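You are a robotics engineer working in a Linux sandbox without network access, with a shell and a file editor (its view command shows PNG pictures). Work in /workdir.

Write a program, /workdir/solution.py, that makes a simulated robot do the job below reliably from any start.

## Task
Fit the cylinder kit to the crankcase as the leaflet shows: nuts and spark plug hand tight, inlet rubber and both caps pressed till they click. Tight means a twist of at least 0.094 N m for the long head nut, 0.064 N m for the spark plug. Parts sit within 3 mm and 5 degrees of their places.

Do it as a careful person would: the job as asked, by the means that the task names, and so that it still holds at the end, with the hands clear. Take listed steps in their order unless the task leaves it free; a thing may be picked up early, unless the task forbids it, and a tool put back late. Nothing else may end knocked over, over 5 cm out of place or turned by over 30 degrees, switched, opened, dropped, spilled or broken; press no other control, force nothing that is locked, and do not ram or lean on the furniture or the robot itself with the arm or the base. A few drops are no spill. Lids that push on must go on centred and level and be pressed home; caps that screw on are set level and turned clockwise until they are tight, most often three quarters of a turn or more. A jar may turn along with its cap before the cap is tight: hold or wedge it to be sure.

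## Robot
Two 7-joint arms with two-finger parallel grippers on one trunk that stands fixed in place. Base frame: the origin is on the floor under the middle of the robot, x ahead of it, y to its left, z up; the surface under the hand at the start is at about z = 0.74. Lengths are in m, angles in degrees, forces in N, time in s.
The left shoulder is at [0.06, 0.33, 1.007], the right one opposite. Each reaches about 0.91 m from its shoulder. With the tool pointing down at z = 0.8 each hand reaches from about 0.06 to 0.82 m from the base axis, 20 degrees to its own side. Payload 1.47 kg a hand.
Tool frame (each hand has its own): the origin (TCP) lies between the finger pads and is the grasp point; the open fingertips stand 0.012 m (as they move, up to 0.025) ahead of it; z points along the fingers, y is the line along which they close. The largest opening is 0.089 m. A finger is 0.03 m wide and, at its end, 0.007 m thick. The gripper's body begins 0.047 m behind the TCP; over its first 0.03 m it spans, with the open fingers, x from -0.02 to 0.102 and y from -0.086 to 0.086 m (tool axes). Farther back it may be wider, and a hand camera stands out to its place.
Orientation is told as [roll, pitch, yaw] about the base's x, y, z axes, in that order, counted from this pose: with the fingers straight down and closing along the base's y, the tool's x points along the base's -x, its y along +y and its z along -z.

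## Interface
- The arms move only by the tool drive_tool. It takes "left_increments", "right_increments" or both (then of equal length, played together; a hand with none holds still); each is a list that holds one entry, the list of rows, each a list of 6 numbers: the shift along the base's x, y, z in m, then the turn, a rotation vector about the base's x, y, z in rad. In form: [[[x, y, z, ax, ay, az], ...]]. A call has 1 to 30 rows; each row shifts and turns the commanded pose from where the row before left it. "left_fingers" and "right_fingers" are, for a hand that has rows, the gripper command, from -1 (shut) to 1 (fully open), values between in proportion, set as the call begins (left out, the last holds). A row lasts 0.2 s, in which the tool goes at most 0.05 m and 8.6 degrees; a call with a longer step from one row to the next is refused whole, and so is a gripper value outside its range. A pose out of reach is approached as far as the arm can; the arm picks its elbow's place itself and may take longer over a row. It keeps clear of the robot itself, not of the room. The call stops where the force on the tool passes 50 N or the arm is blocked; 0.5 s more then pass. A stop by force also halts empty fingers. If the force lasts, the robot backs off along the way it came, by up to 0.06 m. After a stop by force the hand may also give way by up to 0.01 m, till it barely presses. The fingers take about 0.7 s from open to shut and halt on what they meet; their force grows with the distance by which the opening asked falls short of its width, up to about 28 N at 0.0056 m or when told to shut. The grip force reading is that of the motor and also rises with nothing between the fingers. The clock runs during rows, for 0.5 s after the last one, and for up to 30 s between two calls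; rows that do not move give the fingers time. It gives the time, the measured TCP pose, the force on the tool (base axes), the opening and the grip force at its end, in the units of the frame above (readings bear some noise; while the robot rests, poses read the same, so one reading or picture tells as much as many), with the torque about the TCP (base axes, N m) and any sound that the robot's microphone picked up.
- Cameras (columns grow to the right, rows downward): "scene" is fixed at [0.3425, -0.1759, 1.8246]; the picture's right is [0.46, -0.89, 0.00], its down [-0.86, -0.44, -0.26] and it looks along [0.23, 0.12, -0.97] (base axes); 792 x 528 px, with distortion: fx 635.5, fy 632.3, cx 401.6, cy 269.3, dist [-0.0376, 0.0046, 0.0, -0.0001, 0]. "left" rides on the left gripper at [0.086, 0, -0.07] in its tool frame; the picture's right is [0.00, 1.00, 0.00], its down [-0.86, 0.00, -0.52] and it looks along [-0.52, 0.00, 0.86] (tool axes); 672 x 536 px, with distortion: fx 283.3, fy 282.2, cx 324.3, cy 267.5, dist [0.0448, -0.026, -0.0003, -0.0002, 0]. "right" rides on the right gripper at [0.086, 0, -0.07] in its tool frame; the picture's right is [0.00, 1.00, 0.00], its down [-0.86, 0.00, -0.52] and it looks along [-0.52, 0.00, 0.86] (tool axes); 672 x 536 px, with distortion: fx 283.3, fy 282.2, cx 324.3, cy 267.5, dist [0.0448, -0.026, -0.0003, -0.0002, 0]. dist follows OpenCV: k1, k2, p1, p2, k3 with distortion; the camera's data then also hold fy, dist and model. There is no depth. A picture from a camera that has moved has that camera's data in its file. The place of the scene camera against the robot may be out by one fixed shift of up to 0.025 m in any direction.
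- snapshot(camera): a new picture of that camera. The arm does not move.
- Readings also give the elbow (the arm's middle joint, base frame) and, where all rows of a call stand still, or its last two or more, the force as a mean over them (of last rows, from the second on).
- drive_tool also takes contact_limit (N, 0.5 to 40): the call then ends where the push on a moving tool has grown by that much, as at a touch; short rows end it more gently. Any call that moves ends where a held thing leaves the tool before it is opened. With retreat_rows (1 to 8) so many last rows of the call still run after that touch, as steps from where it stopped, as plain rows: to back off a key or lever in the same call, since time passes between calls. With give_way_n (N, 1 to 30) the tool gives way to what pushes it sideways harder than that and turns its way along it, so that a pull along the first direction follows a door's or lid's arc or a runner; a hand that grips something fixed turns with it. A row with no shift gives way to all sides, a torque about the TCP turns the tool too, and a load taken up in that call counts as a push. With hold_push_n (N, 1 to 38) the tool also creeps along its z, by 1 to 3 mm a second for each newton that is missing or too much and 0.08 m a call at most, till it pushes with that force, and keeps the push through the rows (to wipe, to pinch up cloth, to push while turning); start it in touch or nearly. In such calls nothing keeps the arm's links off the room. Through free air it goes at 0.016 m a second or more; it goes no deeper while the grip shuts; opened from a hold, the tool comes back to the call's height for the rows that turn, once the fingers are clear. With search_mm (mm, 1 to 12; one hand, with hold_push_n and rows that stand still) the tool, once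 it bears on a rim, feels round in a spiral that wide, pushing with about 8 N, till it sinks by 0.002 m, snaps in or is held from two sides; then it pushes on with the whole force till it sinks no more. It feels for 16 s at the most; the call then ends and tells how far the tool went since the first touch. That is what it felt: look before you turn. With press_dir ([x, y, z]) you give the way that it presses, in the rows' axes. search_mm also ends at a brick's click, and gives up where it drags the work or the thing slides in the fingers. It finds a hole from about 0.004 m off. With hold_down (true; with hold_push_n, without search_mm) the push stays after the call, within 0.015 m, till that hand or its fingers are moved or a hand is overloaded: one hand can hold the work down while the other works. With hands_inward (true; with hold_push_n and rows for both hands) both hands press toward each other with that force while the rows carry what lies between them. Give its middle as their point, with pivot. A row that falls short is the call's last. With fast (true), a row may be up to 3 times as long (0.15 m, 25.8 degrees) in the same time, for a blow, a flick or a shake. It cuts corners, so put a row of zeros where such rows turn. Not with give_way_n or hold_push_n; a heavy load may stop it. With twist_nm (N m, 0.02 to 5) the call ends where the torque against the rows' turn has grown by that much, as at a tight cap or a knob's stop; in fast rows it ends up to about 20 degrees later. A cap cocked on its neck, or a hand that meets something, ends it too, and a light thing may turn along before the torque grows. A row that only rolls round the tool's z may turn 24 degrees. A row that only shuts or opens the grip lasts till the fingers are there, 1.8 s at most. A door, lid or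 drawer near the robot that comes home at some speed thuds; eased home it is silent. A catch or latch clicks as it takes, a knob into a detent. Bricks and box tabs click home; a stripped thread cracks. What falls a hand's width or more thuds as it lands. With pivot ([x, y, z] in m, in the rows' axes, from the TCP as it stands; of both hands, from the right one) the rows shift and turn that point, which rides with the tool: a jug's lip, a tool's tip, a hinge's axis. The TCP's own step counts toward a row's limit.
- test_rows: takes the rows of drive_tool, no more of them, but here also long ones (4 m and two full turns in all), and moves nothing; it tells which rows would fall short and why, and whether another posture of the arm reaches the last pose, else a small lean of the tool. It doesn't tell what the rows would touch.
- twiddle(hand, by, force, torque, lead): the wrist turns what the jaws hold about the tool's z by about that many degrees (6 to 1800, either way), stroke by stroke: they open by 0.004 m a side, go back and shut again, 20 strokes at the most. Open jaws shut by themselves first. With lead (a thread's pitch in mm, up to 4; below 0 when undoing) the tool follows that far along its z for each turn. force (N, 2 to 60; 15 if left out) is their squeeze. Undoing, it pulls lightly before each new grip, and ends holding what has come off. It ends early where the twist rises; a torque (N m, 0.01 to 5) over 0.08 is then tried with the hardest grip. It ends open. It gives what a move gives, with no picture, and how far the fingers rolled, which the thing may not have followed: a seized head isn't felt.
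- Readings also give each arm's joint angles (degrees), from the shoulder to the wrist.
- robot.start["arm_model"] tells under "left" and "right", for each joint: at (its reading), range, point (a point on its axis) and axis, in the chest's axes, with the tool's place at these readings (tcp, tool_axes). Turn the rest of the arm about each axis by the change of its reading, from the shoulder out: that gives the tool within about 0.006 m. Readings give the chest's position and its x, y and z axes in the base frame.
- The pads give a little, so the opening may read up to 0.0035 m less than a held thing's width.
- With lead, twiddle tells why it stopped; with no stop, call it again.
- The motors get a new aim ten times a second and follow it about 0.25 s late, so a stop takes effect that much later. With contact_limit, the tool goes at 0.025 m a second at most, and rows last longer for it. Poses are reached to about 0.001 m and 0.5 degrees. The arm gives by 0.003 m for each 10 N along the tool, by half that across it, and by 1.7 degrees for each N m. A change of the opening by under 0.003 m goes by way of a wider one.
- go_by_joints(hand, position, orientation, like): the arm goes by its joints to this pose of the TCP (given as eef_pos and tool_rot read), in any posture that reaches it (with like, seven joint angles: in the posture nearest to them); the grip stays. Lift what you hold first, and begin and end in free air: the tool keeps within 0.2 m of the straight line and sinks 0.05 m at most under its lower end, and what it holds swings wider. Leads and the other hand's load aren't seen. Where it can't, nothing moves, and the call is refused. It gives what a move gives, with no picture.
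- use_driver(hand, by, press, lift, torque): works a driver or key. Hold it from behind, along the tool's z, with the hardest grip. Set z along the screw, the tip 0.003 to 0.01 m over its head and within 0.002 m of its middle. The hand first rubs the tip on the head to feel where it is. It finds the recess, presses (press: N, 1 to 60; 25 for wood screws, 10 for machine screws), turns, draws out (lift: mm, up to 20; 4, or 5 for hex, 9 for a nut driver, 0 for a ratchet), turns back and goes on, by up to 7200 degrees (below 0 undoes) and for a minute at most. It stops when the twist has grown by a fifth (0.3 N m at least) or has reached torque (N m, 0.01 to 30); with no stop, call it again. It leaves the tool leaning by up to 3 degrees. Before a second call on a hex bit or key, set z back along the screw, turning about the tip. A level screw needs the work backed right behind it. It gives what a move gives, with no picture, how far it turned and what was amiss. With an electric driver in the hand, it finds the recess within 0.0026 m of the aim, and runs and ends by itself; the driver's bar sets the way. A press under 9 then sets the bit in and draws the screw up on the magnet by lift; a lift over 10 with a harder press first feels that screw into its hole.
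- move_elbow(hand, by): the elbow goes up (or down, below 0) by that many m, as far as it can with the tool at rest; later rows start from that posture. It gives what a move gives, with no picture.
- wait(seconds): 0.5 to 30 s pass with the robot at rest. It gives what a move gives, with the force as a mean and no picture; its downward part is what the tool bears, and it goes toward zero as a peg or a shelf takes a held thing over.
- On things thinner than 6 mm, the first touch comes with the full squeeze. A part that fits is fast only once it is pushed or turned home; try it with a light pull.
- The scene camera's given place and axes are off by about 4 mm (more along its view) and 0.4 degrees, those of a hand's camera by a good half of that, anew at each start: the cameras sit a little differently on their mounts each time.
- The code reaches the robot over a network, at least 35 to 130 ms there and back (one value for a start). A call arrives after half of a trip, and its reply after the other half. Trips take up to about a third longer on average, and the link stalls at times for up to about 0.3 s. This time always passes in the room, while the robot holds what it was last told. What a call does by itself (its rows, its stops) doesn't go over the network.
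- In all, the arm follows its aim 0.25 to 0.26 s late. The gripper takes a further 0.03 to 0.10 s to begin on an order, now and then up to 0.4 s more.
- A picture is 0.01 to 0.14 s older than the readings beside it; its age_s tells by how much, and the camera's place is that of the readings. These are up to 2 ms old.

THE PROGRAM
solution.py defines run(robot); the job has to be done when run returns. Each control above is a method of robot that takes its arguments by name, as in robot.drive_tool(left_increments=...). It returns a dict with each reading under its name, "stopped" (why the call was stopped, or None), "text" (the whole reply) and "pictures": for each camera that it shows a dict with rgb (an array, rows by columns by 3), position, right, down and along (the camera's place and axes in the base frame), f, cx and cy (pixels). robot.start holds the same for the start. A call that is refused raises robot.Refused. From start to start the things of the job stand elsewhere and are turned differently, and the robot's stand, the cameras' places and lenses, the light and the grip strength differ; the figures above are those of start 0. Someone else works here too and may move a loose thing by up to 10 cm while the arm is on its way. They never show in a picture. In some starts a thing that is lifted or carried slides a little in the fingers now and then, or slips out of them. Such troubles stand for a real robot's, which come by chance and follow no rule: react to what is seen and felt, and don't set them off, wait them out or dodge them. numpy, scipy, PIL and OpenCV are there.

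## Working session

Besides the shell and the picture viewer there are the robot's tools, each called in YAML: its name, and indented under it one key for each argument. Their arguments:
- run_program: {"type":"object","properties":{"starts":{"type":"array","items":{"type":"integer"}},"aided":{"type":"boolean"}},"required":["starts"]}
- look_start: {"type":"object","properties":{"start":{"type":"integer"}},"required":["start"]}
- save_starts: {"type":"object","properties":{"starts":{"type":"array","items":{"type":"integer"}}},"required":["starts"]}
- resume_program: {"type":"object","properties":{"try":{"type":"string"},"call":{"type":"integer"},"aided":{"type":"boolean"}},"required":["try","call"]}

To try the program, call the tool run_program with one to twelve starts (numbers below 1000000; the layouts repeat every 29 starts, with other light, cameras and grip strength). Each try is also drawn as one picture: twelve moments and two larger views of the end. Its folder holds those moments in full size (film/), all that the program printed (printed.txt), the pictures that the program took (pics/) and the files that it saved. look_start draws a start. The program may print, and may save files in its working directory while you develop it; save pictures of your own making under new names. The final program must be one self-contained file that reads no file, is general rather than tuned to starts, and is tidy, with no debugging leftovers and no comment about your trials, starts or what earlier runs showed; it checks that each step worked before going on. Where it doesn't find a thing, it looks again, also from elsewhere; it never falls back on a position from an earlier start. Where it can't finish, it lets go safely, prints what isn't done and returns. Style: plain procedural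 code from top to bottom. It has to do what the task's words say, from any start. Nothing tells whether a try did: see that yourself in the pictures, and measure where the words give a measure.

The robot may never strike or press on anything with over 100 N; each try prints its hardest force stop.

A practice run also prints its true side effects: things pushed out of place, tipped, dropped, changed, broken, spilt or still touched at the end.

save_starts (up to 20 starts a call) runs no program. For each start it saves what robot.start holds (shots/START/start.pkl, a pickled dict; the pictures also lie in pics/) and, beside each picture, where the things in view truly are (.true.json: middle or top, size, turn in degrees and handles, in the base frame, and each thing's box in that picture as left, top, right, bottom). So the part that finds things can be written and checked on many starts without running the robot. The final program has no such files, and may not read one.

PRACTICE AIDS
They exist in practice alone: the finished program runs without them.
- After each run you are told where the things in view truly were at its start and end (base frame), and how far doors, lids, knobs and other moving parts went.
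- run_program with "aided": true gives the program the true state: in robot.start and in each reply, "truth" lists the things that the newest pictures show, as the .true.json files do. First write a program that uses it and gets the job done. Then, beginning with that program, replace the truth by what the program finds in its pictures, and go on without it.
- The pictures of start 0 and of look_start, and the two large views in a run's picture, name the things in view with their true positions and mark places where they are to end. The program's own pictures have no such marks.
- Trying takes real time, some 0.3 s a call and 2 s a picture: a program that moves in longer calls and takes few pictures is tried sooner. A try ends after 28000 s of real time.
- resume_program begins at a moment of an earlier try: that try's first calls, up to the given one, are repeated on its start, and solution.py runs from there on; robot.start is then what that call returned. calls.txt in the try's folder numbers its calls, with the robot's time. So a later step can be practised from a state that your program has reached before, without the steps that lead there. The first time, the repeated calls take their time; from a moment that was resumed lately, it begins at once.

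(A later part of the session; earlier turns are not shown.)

```bash
cd /workdir; ls; wc -l src/*
```

```text
c1.py
c2.py
cam.py
cat.py
dev.py
f1.py
g1.py
lib0.py
lib1.py
m1.py
m10.py
m11.py
m12.py
m13.py
m2.pkl
m2.py
m3.pkl
m3.py
m4.py
m5.py
m6.py
m7.py
m8.py
m9.py
mk.sh
pics
runs
sh.py
sheet.py
shots
solution.py
src
start0
t1.py
t2.py
tab.py
truthlib.py
v
x1.py
x2.py
x3.py
x4.py
x5.py
x6.py
xlib.py
  155 src/a_geom.py
  130 src/b_parts.py
  117 src/c_fit.py
  114 src/d_arm.py
  140 src/e_find.py
  656 total
```

```bash
cd /workdir; cat src/a_geom.py src/b_parts.py
```

```text
from itertools import product
from types import SimpleNamespace as Record

import cv2
import numpy as np
from scipy.linalg import block_diag
from scipy.spatial.transform import Rotation

MM = 0.001
X, Y, Z = np.eye(3)


# ---------------------------------------------------------------- poses

def unit(v):
    return v / np.maximum(np.linalg.norm(v, axis=-1, keepdims=True), 1e-12)


def dot(a, b):
    return (a * b).sum(-1)


def turn(axis, degrees):
    return Rotation.from_rotvec(np.radians(degrees) * unit(np.asarray(axis, float))).as_matrix()


def pose(position=(0, 0, 0), axes=np.eye(3)):
    T = np.eye(4)
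    T[:3, :3], T[:3, 3] = axes, position
    return T


def inverse(T):
    return pose(-T[:3, :3].T @ T[:3, 3], T[:3, :3].T)


def carry(T, points):
    return np.asarray(points) @ T[:3, :3].T + T[:3, 3]


def shifted(T, by):
    return pose(T[:3, 3] + by, T[:3, :3])


def nudged(T, step):
    """T shifted by step[:3] and turned about its origin by the rotation vector step[3:]."""
    return pose(T[:3, 3] + step[:3], Rotation.from_rotvec(step[3:]).as_matrix() @ T[:3, :3])


def difference(T, start):
    """The step for which nudged(start, step) is T."""
    spin = Rotation.from_matrix(T[:3, :3] @ start[:3, :3].T).as_rotvec()
    return np.r_[T[:3, 3] - start[:3, 3], spin]


def angle(a, b):
    return np.degrees(np.arccos(np.clip(dot(unit(a), unit(b)), -1, 1)))


def heading(v):
    return np.degrees(np.arctan2(v[..., 1], v[..., 0]))


def wrap(degrees, period=360):
    return (degrees + period / 2) % period - period / 2


# ---------------------------------------------------------------- shapes (sizes in mm)
# A shape is a set of convex hulls, each with its planes and corners, and points along the edges.

def circle(diameter, x=0, y=0):
    n = 16 if diameter < 12 else 24 if diameter < 30 else 40
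    a = 2 * np.pi * (np.arange(n) + 0.5) / n
    return diameter / (1 + np.cos(np.pi / n)) * np.c_[np.cos(a), np.sin(a)] + [x, y]


def hexagon(across_flats):
    a = np.radians(np.arange(0, 360, 60))
    return across_flats / np.sqrt(3) * np.c_[np.cos(a), np.sin(a)]


def oblong(length, width, x=0, y=0, corner=0):
    n = 5 if corner else 1
    a = np.radians((np.arange(4)[:, None] * 90 + np.linspace(0, 90, n)).ravel())
    signs = np.repeat([[1, 1], [-1, 1], [-1, -1], [1, -1]], n, 0)
    return signs * [length / 2 - corner, width / 2 - corner] + corner * np.c_[np.cos(a), np.sin(a)] + [x, y]


def edge_points(a, b, n0, n1, sharp):
    """Points along the edges a-b, each with its direction and the normals of the faces that meet there."""
    counts = np.ceil(np.linalg.norm(b - a, axis=1) / (2.03 * MM)).astype(int)
    i = np.repeat(np.arange(len(a)), counts)
    along = (np.arange(len(i)) - (np.cumsum(counts) - counts)[i] + 0.5) / counts[i]
    return np.c_[a[i] + along[:, None] * (b - a)[i], unit(b - a)[i], n0[i], n1[i], sharp[i]]


def solid(*levels, creases=True):
    """A body through convex outlines, given as outline, height, outline, height... from below."""
    rings = MM * np.array([np.c_[o, np.full(len(o), z)] for o, z in zip(levels[::2], levels[1::2])])
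    ahead = np.roll(rings, -1, 1)
    sides = unit(np.cross(ahead[1:] - rings[:-1], rings[1:] - ahead[:-1]))
    faces = np.concatenate([0 * sides[:1] - Z, sides, 0 * sides[:1] + Z])
    a, b, n0, n1 = (np.concatenate([u.reshape(-1, 3), v.reshape(-1, 3)]) for u, v in (
        (rings, rings[:-1]), (ahead, rings[1:]), (faces[:-1], sides), (faces[1:], np.roll(sides, 1, 1))))
    layers = [(n, low, high) for n, low, high in zip(sides, rings, rings[1:]) if high[0, 2] > low[0, 2]]
    return Record(edges=edge_points(a, b, n0, n1, creases & (angle(n0, n1) > 40)),
                  hulls=[np.vstack([np.c_[n, dot(n, low)], [0, 0, -1, -low[0, 2]], [0, 0, 1, high[0, 2]]])
                         for n, low, high in layers],
                  corners=[np.vstack([low, high]) for _, low, high in layers])


def prism(outline, low, high, creases=True):
    return solid(outline, low, outline, high, creases=creases)


def turned(*profile, creases=True):
    """A round body, given as diameter, height, diameter, height... from below."""
    outline = circle(max(profile[::2])) / max(profile[::2])
    return solid(*[v if i % 2 else v * outline for i, v in enumerate(profile)], creases=creases)


def rim(outline, height, facing=1):
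    """The edge of a hole in a face that looks up (or down)."""
    a = MM * np.c_[outline, np.full(len(outline), height)]
    n = 0 * a + facing * Z
    return Record(edges=edge_points(a, np.roll(a, -1, 0), n, n, np.ones(len(a))), hulls=[], corners=[])


def placed(shape, T):
    R, p = T[:3, :3], T[:3, 3]
    edges = shape.edges.copy()
    edges[:, :12] = (edges[:, :12].reshape(-1, 4, 3) @ R.T).reshape(-1, 12)
    edges[:, :3] += p
    hulls = [np.c_[h[:, :3] @ R.T, h[:, 3] + h[:, :3] @ R.T @ p] for h in shape.hulls]
    return Record(edges=edges, hulls=hulls, corners=[carry(T, c) for c in shape.corners])


def joined(*shapes):
    return Record(edges=np.vstack([s.edges for s in shapes]), hulls=[h for s in shapes for h in s.hulls],
                  corners=[c for s in shapes for c in s.corners])


def hidden(points, eye, hulls, skin=0.2 * MM):
    """Which points one of the convex hulls hides from the eye."""
    if not hulls or not len(points):
        return np.zeros(len(points), bool)
    planes = np.vstack(hulls).astype(np.float32)
    starts = np.cumsum([0] + [len(h) for h in hulls[:-1]])
    here = planes[:, :3] @ points.T.astype(np.float32) - planes[:, 3:] + np.float32(skin)
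    there = planes[:, :3] @ np.float32(eye)[:, None] - planes[:, 3:] + np.float32(skin)
    rise = there - here
    crossing = -here / np.where(rise == 0, np.float32(1e-12), rise)
    enter = np.maximum.reduceat(np.where(rise < 0, crossing, 0), starts)
    leave = np.minimum.reduceat(np.where(rise >= 0, crossing, 1), starts)
    return (enter < leave).any(0)
# ---------------------------------------------------------------- the kit (sizes in mm)

TABLE, BOARD, DECK = 0.740, 0.749, 0.832
STUDS = [(23, 23), (-23, -23), (23, -23), (-23, 23)]      # the first two take the dowels
STUD_TOP, PORT_X, PORT_TOP = 93.6, 82, -16
SIDEWAYS = turn(X, 90)
DOWN = np.diag([-1.0, 1.0, -1.0])                         # the tool's axes with the fingers straight down


def fingertip(width):
    """How far the fingertips stand ahead of the TCP at that opening."""
    return np.sqrt(0.055 ** 2 - (width / 2 - 0.009) ** 2) - 0.030


def plain(shape):
    """The shape as something that only hides what lies behind it."""
    return Record(edges=shape.edges[:0], hulls=shape.hulls, corners=shape.corners)


def holes(diameter, height, facing=1):
    return [rim(circle(diameter, x, y), height, facing) for x, y in STUDS]


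def washer_shape(outside, inside, height):
    return joined(prism(circle(outside), 0, height), rim(circle(inside), height), rim(circle(inside), 0, -1))


CRANKCASE = joined(
    prism(oblong(189, 139, 28), -92, -80), prism(oblong(72, 70.4, corner=6.4), -17, 0),
    rim(circle(47), 0), prism(circle(37.4), 3, 44), *[prism(circle(5.1, x, y), 0, STUD_TOP, False) for x, y in STUDS],
    prism(oblong(53.7, 44.1, PORT_X), -41, PORT_TOP), rim(oblong(27, 21, PORT_X), PORT_TOP),
    plain(prism(oblong(78, 68), -80, -17)), plain(prism(oblong(76, 48, 72), -80, -26)),
    plain(placed(turned(58, 0, 58, 56), pose([0, 0, -46 * MM], SIDEWAYS))),
    plain(placed(turned(20, -62, 20, 64), pose([0, 0, -46 * MM], SIDEWAYS))))

BARREL = joined(
    *[prism(oblong(89.6, 83.8, corner=11.6), 64 - 7 * i, 66 - 7 * i) for i in range(8)],
    plain(prism(oblong(56, 56), 5, 64)), prism(oblong(61, 61, corner=4), 0, 7),
    prism(circle(45.3), -15, 0), prism(circle(44.6), 66, 68.5), rim(circle(40.2), 68.5),
    *holes(9.4, 66), *holes(9.6, 0, -1),
    placed(joined(turned(30.5, 20, 30.5, 56, 33.5, 56, 33.5, 61), rim(circle(21.5), 61)), pose([0, 0, 27.5 * MM], SIDEWAYS)))

HEAD = joined(
    prism(oblong(89.4, 83.4, corner=11.6), 0, 14), prism(circle(25.8), 14, 25.6), rim(circle(15.3), 25.6), *holes(7.6, 14),
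    *[prism(oblong(2.2, length, side * x), 14, 25.5) for side in (1, -1) for x, length in ((35, 71.3), (42.4, 61.3))],
    *[prism(oblong(2.2, 23.5, x, y), 14, 25.5) for x in (-11, -3.7, 3.7, 11) for y in (-28.8, 28.8)])

LEFT_BOARD = joined(
    prism(oblong(280, 220), -9, 0), prism(oblong(22, 28, 105, 62), 0, 8), prism(oblong(32, 36, 43, 62), 0, 26),
    prism(circle(38, 45, -45), 0, 10), *[prism(circle(4.4, -108, y), 0, 5) for y in (40, 78)],
    *[plain(prism(oblong(4, 28, x, 63), 0, 7.5)) for x in (-58, -12)],
    *[plain(prism(oblong(4, 52, x, -51), 0, 7.5)) for x in (-112, -58)])

RIGHT_BOARD = joined(
    prism(oblong(280, 220), -9, 0), *[prism(oblong(70, 4, 75, y), 0, 6) for y in (12, 78)],
    prism(oblong(23, 23, -5, -70), 0, 14), prism(circle(10.4, 60, -70), 0, 12),
    *[prism(circle(4.3, -62, y), 0, 7) for y in (78, 36, -6, -48)],
    *[plain(prism(circle(6, -108, y), 0, 12)) for y in (78, 36, -6, -48)])

LEAFLET = joined(placed(prism(oblong(3, 420, 1.5), 2, 302), pose([0, 0, 3.5 * MM], turn(Y, 30))),
                 plain(prism(oblong(160, 420, 85), 0, 4)))


def hold(width, height, pitches=(0,), pad=0, aside=0, spins=(0,), cost=0):
    """Ways to hold a part across that width. The point of the fingertips' edge that is pad from its middle lies
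    at that height of the part and aside of its axis, while the tool leans by a pitch, one way or the other."""
    found = []
    for spin, pitch, side in product(spins, pitches, (1, -1)):
        if side > 0 or pitch or pad or aside:
            axes = turn(Y, -side * pitch) @ DOWN
            tcp = np.array([-side * aside, 0, height]) * MM - axes @ [side * pad * MM, 0, fingertip(width * MM)]
            found.append(Record(tool=pose(axes=turn(Z, spin)) @ pose(tcp, axes), width=width * MM, cost=cost,
                                straight=not (pitch or pad or aside)))
    return found


def kind(shape, colour, size, symmetry, rests, *holds):
    """symmetry: the turn about its axis after which it looks the same. rests: how else than upright it may lie."""
    return Record(shape=shape, colour=colour, size=size * MM, symmetry=symmetry, rests=[np.eye(3), *rests],
                  holds=sum(holds, []))


ROUND, LYING, ON_FLAT = 15, turn(Y, 90), turn(Y, 90) @ turn(Z, 30)
KINDS = {
    'dowel': kind(
        washer_shape(9, 6.2, 15.6), 'brass', 10, ROUND, [LYING],
        hold(9, 7, (0, 15, 30, 45), 7), hold(9, 6, [55], -9), hold(9, 6, [35], -11), hold(9, 8, [90], 0, -3.6)),
    'base gasket': kind(
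        joined(prism(oblong(61, 61, corner=3), 0, 1.5), rim(circle(47.2), 1.5), *holes(10.1, 1.5)), 'mint', 66, 90, [],
        hold(61, -3), hold(61, -2.5, (15, 30), 6, 12), hold(61, 0.3, cost=3)),
    'barrel': kind(
        BARREL, 'steel', 80, 360, [LYING, LYING.T],
        hold(83.8, 45, spins=(0, 180)), hold(83.8, 46, (15, 30, 35, 45, 55), spins=(0, 180)),
        hold(83.8, 62, [90], 0, -10, spins=(0, 180))),
    'head gasket': kind(
        washer_shape(55, 45.8, 1.5), 'copper', 60, ROUND, [],
        hold(55, -2), hold(55, -2, (15, 30), 9), hold(55, 0.3, cost=3)),
    'head': kind(
        HEAD, 'steel', 80, 180, [],
        hold(25.8, 16, spins=[90]), hold(25.8, 18.5, (15, 30), 9, spins=[90]), hold(83.4, 7, (0, 15, 30, 45), 7, cost=1)),
    'washer': kind(
        washer_shape(14.8, 7.2, 1.6), 'steel', 15, ROUND, [],
        hold(14.8, -2.2, (30, 40), 12), hold(14.8, -1.5, cost=1), hold(14.8, 0.3, cost=3)),
    'nut': kind(
        joined(prism(circle(13), 0, 9), prism(hexagon(13), 9, 26.7), rim(circle(6.5), 0, -1)), 'zinc', 15, 60, [ON_FLAT],
        hold(13, 14.5), hold(13, 14, (15, 30, 45), 7), hold(15, 14.5, spins=[30], cost=2),
        hold(15, 18.6, [55], -6, spins=[30]), hold(15, 15.5, [35], -9, spins=[30]), hold(15, 17, [90], 0, -5.5, [30])),
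    'spark plug': kind(
        joined(prism(circle(13.5), 0, 12.5), prism(hexagon(20.9), 12.5, 22.7),
               turned(18, 22.7, 16, 27.5, 12, 27.5, 12, 54.5, 8.3, 56.6, 6.3, 56.6, 6.3, 63.8)), 'steel', 24, 60, [ON_FLAT],
        hold(12, 35, spins=(0, 15, 30, 45)), hold(12, 38, (15, 35, 55), spins=(0, 30)),
        hold(12, 39, [35], -4, spins=[30]), hold(12, 44, [90], 0, -7, [30])),
    'plug cap': kind(
        turned(20.7, 0, 20.7, 29.5, 17.7, 33.3, 17.7, 43, 9.8, 49.8), 'red', 22, ROUND, [LYING],
        hold(20.7, 12), hold(20.7, 17, (15, 35, 55)), hold(20.7, 17, [35], -4), hold(20.7, 18, [90], 0, -7)),
    'reed block': kind(
        joined(prism(oblong(46, 38), 0, 7.5), rim(oblong(19.2, 13), 7.5),
               solid(oblong(25, 3.3), -24.5, oblong(26, 20), -3.5, oblong(26, 20), 0)),
        'black', 40, 180, [turn(X, 54.7), turn(Y, 66.8)],
        hold(38, 1.5, [0], 0, 10), hold(38, 0, (15, 30, 45), 7, 5), hold(46, 1.5, spins=[90]),
        hold(46, 0, (15, 30, 45, 55), 7, spins=[90])),
    'inlet rubber': kind(
        joined(prism(oblong(46, 37.5), 0, 3.4), turned(29.2, 3.4, 29.2, 31.9, 26.2, 33.4), rim(circle(21.2), 33.4),
               prism(circle(29.6), 11, 18.2), prism(oblong(18, 12), -6.8, 0)),
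        'black', 40, 180, [turn(X, 28), turn(Y, 26), turn(X, 98), turn(Y, 106)],
        hold(29.2, 12, spins=range(0, 180, 15)), hold(29.2, 14, (15, 35, 55), 4, spins=range(0, 180, 30))),
    'inlet cap': kind(
        prism(circle(34.6), 0, 11.9), 'yellow', 34, ROUND, [],
        hold(34.6, 3), hold(34.6, 4, (15, 30), 10)),
}
```

```bash
cd /workdir; cat src/c_fit.py src/d_arm.py
```

```text
# ---------------------------------------------------------------- pictures

CAMERA_MOUNT = pose([0.086, 0, -0.07], turn(Y, -31.16) @ turn(Z, 90))
MOUNT_ERROR = {'left': np.eye(4), 'right': np.eye(4)}


def make_view(picture, hand):
    rgb = picture['rgb'].astype(np.float32)
    smooth, light = cv2.GaussianBlur(rgb, (0, 0), 0.7), cv2.GaussianBlur(rgb, (0, 0), 5) + 20
    slopes = [cv2.Scharr(smooth, cv2.CV_32F, dx, 1 - dx, scale=1 / 32) / light for dx in (1, 0)]
    axes = Rotation.from_matrix(np.array([picture[k] for k in ('right', 'down', 'along')]).T).as_matrix()
    return Record(hand=hand, rgb=rgb, slopes=slopes, given=pose(picture['position'], axes),
                  focal=np.array([picture['f'], picture['fy']]), centre=np.array([picture['cx'], picture['cy']]),
                  dist=np.array(picture['dist']))


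def camera(view):
    return view.given @ MOUNT_ERROR[view.hand]


def pixels(view, points):
    """Where points, given in the camera's own axes, fall in the picture."""
    x, y = (points[..., i] / np.maximum(points[..., 2], 0.01) for i in (0, 1))
    k1, k2, p1, p2, k3 = view.dist
    r2 = np.minimum(x * x + y * y, 2.6)
    gain = 1 + r2 * (k1 + r2 * (k2 + r2 * k3))
    return view.centre + view.focal * np.stack([x * gain + 2 * p1 * x * y + p2 * (r2 + 2 * x * x),
                                                y * gain + 2 * p2 * x * y + p1 * (r2 + 2 * y * y)], -1)


def project(view, points):
    return pixels(view, carry(inverse(camera(view)), points))


def sight_lines(view, uv):
    K = np.array([[view.focal[0], 0, view.centre[0]], [0, view.focal[1], view.centre[1]], [0, 0, 1]])
    xy = cv2.undistortPoints(np.reshape(uv, (-1, 1, 2)).astype(float), K, view.dist)[:, 0]
    return unit(np.c_[xy, np.ones(len(xy))]) @ camera(view)[:3, :3].T


def in_picture(view, uv, margin=4):
    return ((uv > margin) & (uv < np.array(view.rgb.shape[1::-1]) - 1 - margin)).all(-1)


def sample(image, uv):
    uv = uv.astype(np.float32)
    return cv2.remap(image, uv[..., 0], uv[..., 1], cv2.INTER_LINEAR, borderMode=cv2.BORDER_REPLICATE)


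def visible_edges(shape, T, view, screens=(), most=700):
    """Row numbers of the shape's edge points that show in the view."""
    eye = camera(view)[:3, 3]
    own_eye = carry(inverse(T), eye)
    e = shape.edges
    sight = own_eye - e[:, :3]
    front0, front1 = dot(sight, e[:, 6:9]) > 0, dot(sight, e[:, 9:12]) > 0
    rows = np.flatnonzero((front0 != front1) | (front0 & (e[:, 12] > 0)))
    rows = rows[np.abs(dot(unit(sight[rows]), e[rows, 3:6])) < 0.985]
    rows = rows[in_picture(view, project(view, carry(T, e[rows, :3])))]
    if len(rows) > most:
        rows = rows[np.random.default_rng(0).permutation(len(rows))[:most]]
    rows = rows[~hidden(e[rows, :3], own_eye, shape.hulls)]
    return rows[~hidden(carry(T, e[rows, :3]), eye, [*view.gripper.hulls, *screens])]


def match_edges(view, edges, T, spread):
    """For each edge point: its place before the camera, its normal in the picture,
    how many pixels along that normal the best edge lies, and how well that one fits."""
    seen = inverse(camera(view)) @ T
    points = carry(seen, edges[:, :3])
    uv = pixels(view, points)
    along = unit(pixels(view, points + 0.1 * MM * edges[:, 3:6] @ seen[:3, :3].T) - uv)
    normal = np.c_[-along[:, 1], along[:, 0]]
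    reach = int(2.5 * spread + 2)
    steps = np.arange(-reach, reach + 1.0)
    gx, gy = (sample(s, uv[:, None] + steps[:, None] * normal[:, None]) for s in view.slopes)
    nx, ny = normal.T.astype(np.float32)[:, :, None, None]
    across, aside = gx * nx + gy * ny, gx * ny - gy * nx
    strength, slant = (np.sqrt(np.einsum('ijk,ijk->ij', g, g)) for g in (across, aside))
    before, middle, after = strength[:, :-2], strength[:, 1:-1], strength[:, 2:]
    offset = steps[1:-1] + 0.5 * (before - after) / np.minimum(before + after - 2 * middle, -1e-6)
    clear = np.maximum(middle - 1.5 * slant[:, 1:-1], 0) * (middle >= before) * (middle > after)
    merit = clear ** 2 / (clear ** 2 + 0.04 ** 2) * np.exp(-0.5 * (offset / spread) ** 2)
    best = np.arange(len(edges)), merit.argmax(1)
    return points, normal, np.where(merit[best] > 0, offset[best], 0), merit[best]


def fit(shape, T, views, slack, spreads=(4, 3, 2, 1.5, 1, 1, 1), screens=(), axes=np.eye(3), calibrate=False, most=700):
    """Moves the shape from T until its edges lie on those in the views. slack is how far it may plausibly
    go along and about each of the axes (mm, degrees). Gives the pose and the share of edges found."""
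    start, hand = T, views[0].hand
    slack = np.reshape([slack, (3, 3, 3, 0.4, 0.4, 0.4)][:1 + calibrate], (-1, 2, 3)) * [[MM], [np.radians(1)]]
    stiffness = block_diag(*[axes / s ** 2 @ axes.T for s in slack.reshape(-1, 3)])
    for i, spread in enumerate(spreads):
        if i % 3 == 0:
            shown = [shape.edges[visible_edges(shape, T, v, screens, most)] for v in views]
        H, merits = stiffness.copy(), [np.zeros(1)]
        g = -H @ np.r_[difference(T, start), difference(MOUNT_ERROR[hand], np.eye(4)) if calibrate else []]
        for view, edges in zip(views, shown):
            if len(edges):
                points, normal, offset, merit = match_edges(view, edges, T, spread)
                pull = normal * view.focal / points[:, 2:]
                pull = np.c_[pull, -dot(pull, points[:, :2]) / points[:, 2]]
                world = pull @ camera(view)[:3, :3].T
                J = np.c_[world, np.cross(edges[:, :3] @ T[:3, :3].T, world)]
                if calibrate:
                    J = np.c_[J, -pull, -np.cross(points, pull)]
                weighted = J.T * merit / (2 + spread ** 2)
                H += weighted @ J
                g += weighted @ offset
                merits.append(merit)
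        step = np.linalg.solve(H, g)
        T = nudged(T, step[:6])
        if calibrate:
            MOUNT_ERROR[hand] = nudged(MOUNT_ERROR[hand], step[6:])
    merits = np.concatenate(merits)
    return T, merits.sum() / max(len(merits), 20)
# ---------------------------------------------------------------- the arms

ROBOT = Record(link=None, now=None)
SHOULDER = {'left': np.array([0.06, 0.33, 1.007]), 'right': np.array([0.06, -0.33, 1.007])}
UPPER_ARM, FOREARM = 0.2977, 0.3512
STILL = [np.zeros(6)]


def call(control, **arguments):
    ROBOT.now = getattr(ROBOT.link, control)(**arguments)
    return ROBOT.now


def tool(hand):
    spin = Rotation.from_euler('xyz', ROBOT.now[hand + '_tool_rot'], degrees=True)
    return pose(ROBOT.now[hand + '_eef_pos'], spin.as_matrix() @ DOWN)


def opening(hand):
    return ROBOT.now[hand + '_width']


def force(hand):
    return np.array(ROBOT.now[hand + '_wrist_force'])


def gripper_boxes(width):
    """The hand as boxes in the tool's frame (lowest and highest corner): fingers, links, body, camera, wrist."""
    w, tip = width / 2 / MM, fingertip(width) / MM
    side = [(-15.7, w, tip - 43, 15.7, w + 6.7, tip), (-10.5, w, tip - 45, 10.5, w + 13, tip - 8),
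            (-15, min(w, 0.7 * w + 2), -50, 15, w + 20, tip - 42), (-9, w + 10, tip - 70, 9, w + 32, tip - 46),
            (-9, w + 25, tip - 92, 9, min(w + 52, 87), tip - 54)]
    sides = [box for x0, y0, z0, x1, y1, z1 in side for box in ((x0, y0, z0, x1, y1, z1), (x0, -y1, z0, x1, -y0, z1))]
    body = [(-21, -53, -60, 21, 53, -47), (-28, -53, -75, 28, 53, -57), (-37, -53, -160, 37, 53, -72),
            (-56, -20, -119, -30, 20, -78), (35, -6, -125, 80, 6, -85), (73, -15, -80, 100, 15, -61),
            (80, -15, -98, 110, 15, -75), (-48, -48, -300, 48, 48, -150)]
    return MM * np.array(sides + body).reshape(-1, 2, 3)


def gripper_shape(T, width, margin=1.0 * MM):
    """What the hand hides from its own camera."""
    boxes = gripper_boxes(width)[:12] + [[-margin], [margin]]
    normals = np.vstack([T[:3, :3].T, -T[:3, :3].T])
    return Record(hulls=[np.c_[normals, np.r_[high, -low] + normals @ T[:3, 3]] for low, high in boxes],
                  corners=list(carry(T, box_corners(boxes))))


def box_corners(boxes):
    return boxes[:, np.indices((2, 2, 2)).reshape(3, 8).T, range(3)]


def posture(hand, T):
    """The arm with its elbow up and the tool at T: joint angles, stretch, elbow and wrist."""
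    x, z = T[..., :3, 0], T[..., :3, 2]
    flange = T[..., :3, 3] - 0.247 * z - SHOULDER[hand]
    fore = unit(flange * [1, 1, 0])
    for _ in range(12):
        aside = unit(fore - dot(fore, z)[..., None] * z)
        wrist = flange - 0.076 * aside
        stretch, out = np.linalg.norm(wrist, axis=-1), unit(wrist * [1, 1, 0])
        slope, d = np.arctan2(wrist[..., 2], dot(wrist, out)), np.clip(stretch, 0.06, 0.6487)
        upper = slope + np.arccos((UPPER_ARM ** 2 + d ** 2 - FOREARM ** 2) / (2 * UPPER_ARM * d))
        lower = slope - np.arccos((FOREARM ** 2 + d ** 2 - UPPER_ARM ** 2) / (2 * FOREARM * d)) - np.radians(12.75)
        fore = np.cos(lower)[..., None] * out + np.sin(lower)[..., None] * Z
    elbow = UPPER_ARM * (np.cos(upper)[..., None] * out + np.sin(upper)[..., None] * Z)
    upper = upper + np.radians(10.16)
    hinge, knuckle, s = np.cross(Z, out), unit(np.cross(fore, z)), 1 if hand == 'right' else -1
    joints = [s * np.arctan2(out[..., 1], out[..., 0]), np.pi / 2 - upper, 0 * upper, upper - lower,
              s * np.arctan2(dot(np.cross(hinge, knuckle), fore), dot(hinge, knuckle)),
              np.arccos(np.clip(dot(fore, z), -1, 1)), s * np.arctan2(dot(np.cross(aside, x), z), dot(aside, x))]
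    return np.degrees(np.stack(joints, -1)), stretch, elbow + SHOULDER[hand], wrist + SHOULDER[hand]


def drive(hand, rows, width=None, **options):
    """Plays rows of steps; gives why the robot stopped, or None."""
    if width is not None:
        options[hand + '_fingers'] = float(np.clip(width / 0.0445 - 1, -1, 1))
    for i in range(0, len(rows), 30):
        options[hand + '_increments'] = [[[float(v) for v in row] for row in rows[i:i + 30]]]
        if call('drive_tool', **options)['stopped']:
            break
    return ROBOT.now['stopped']


def steps_between(start, end, pace=0.04):
    step = difference(end, start)
    n = int(max(np.linalg.norm(step[:3]) / pace, np.linalg.norm(step[3:]) / np.radians(7.5))) + 1
    return [step / n] * n


def glide(hand, T, pace=0.04, **options):
    return drive(hand, steps_between(tool(hand), T, pace) + 2 * STILL, **options)


def set_fingers(hand, width):
    return drive(hand, 3 * STILL, width)


def jump(hand, T):
    """Goes to T joint by joint, into the posture with the elbow up."""
    spin = Rotation.from_matrix(T[:3, :3] @ DOWN).as_euler('xyz', degrees=True)
    try:
        call('go_by_joints', hand=hand, position=T[:3, 3].tolist(), orientation=spin.tolist(),
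             like=posture(hand, T)[0].tolist())
    except ROBOT.link.Refused:
        return False
    return not ROBOT.now['stopped']


def photograph(hand):
    view = make_view(ROBOT.link.snapshot(camera=hand)['pictures'][hand], hand)
    view.given = tool(hand) @ CAMERA_MOUNT
    view.gripper = gripper_shape(tool(hand), opening(hand))
    return view
```

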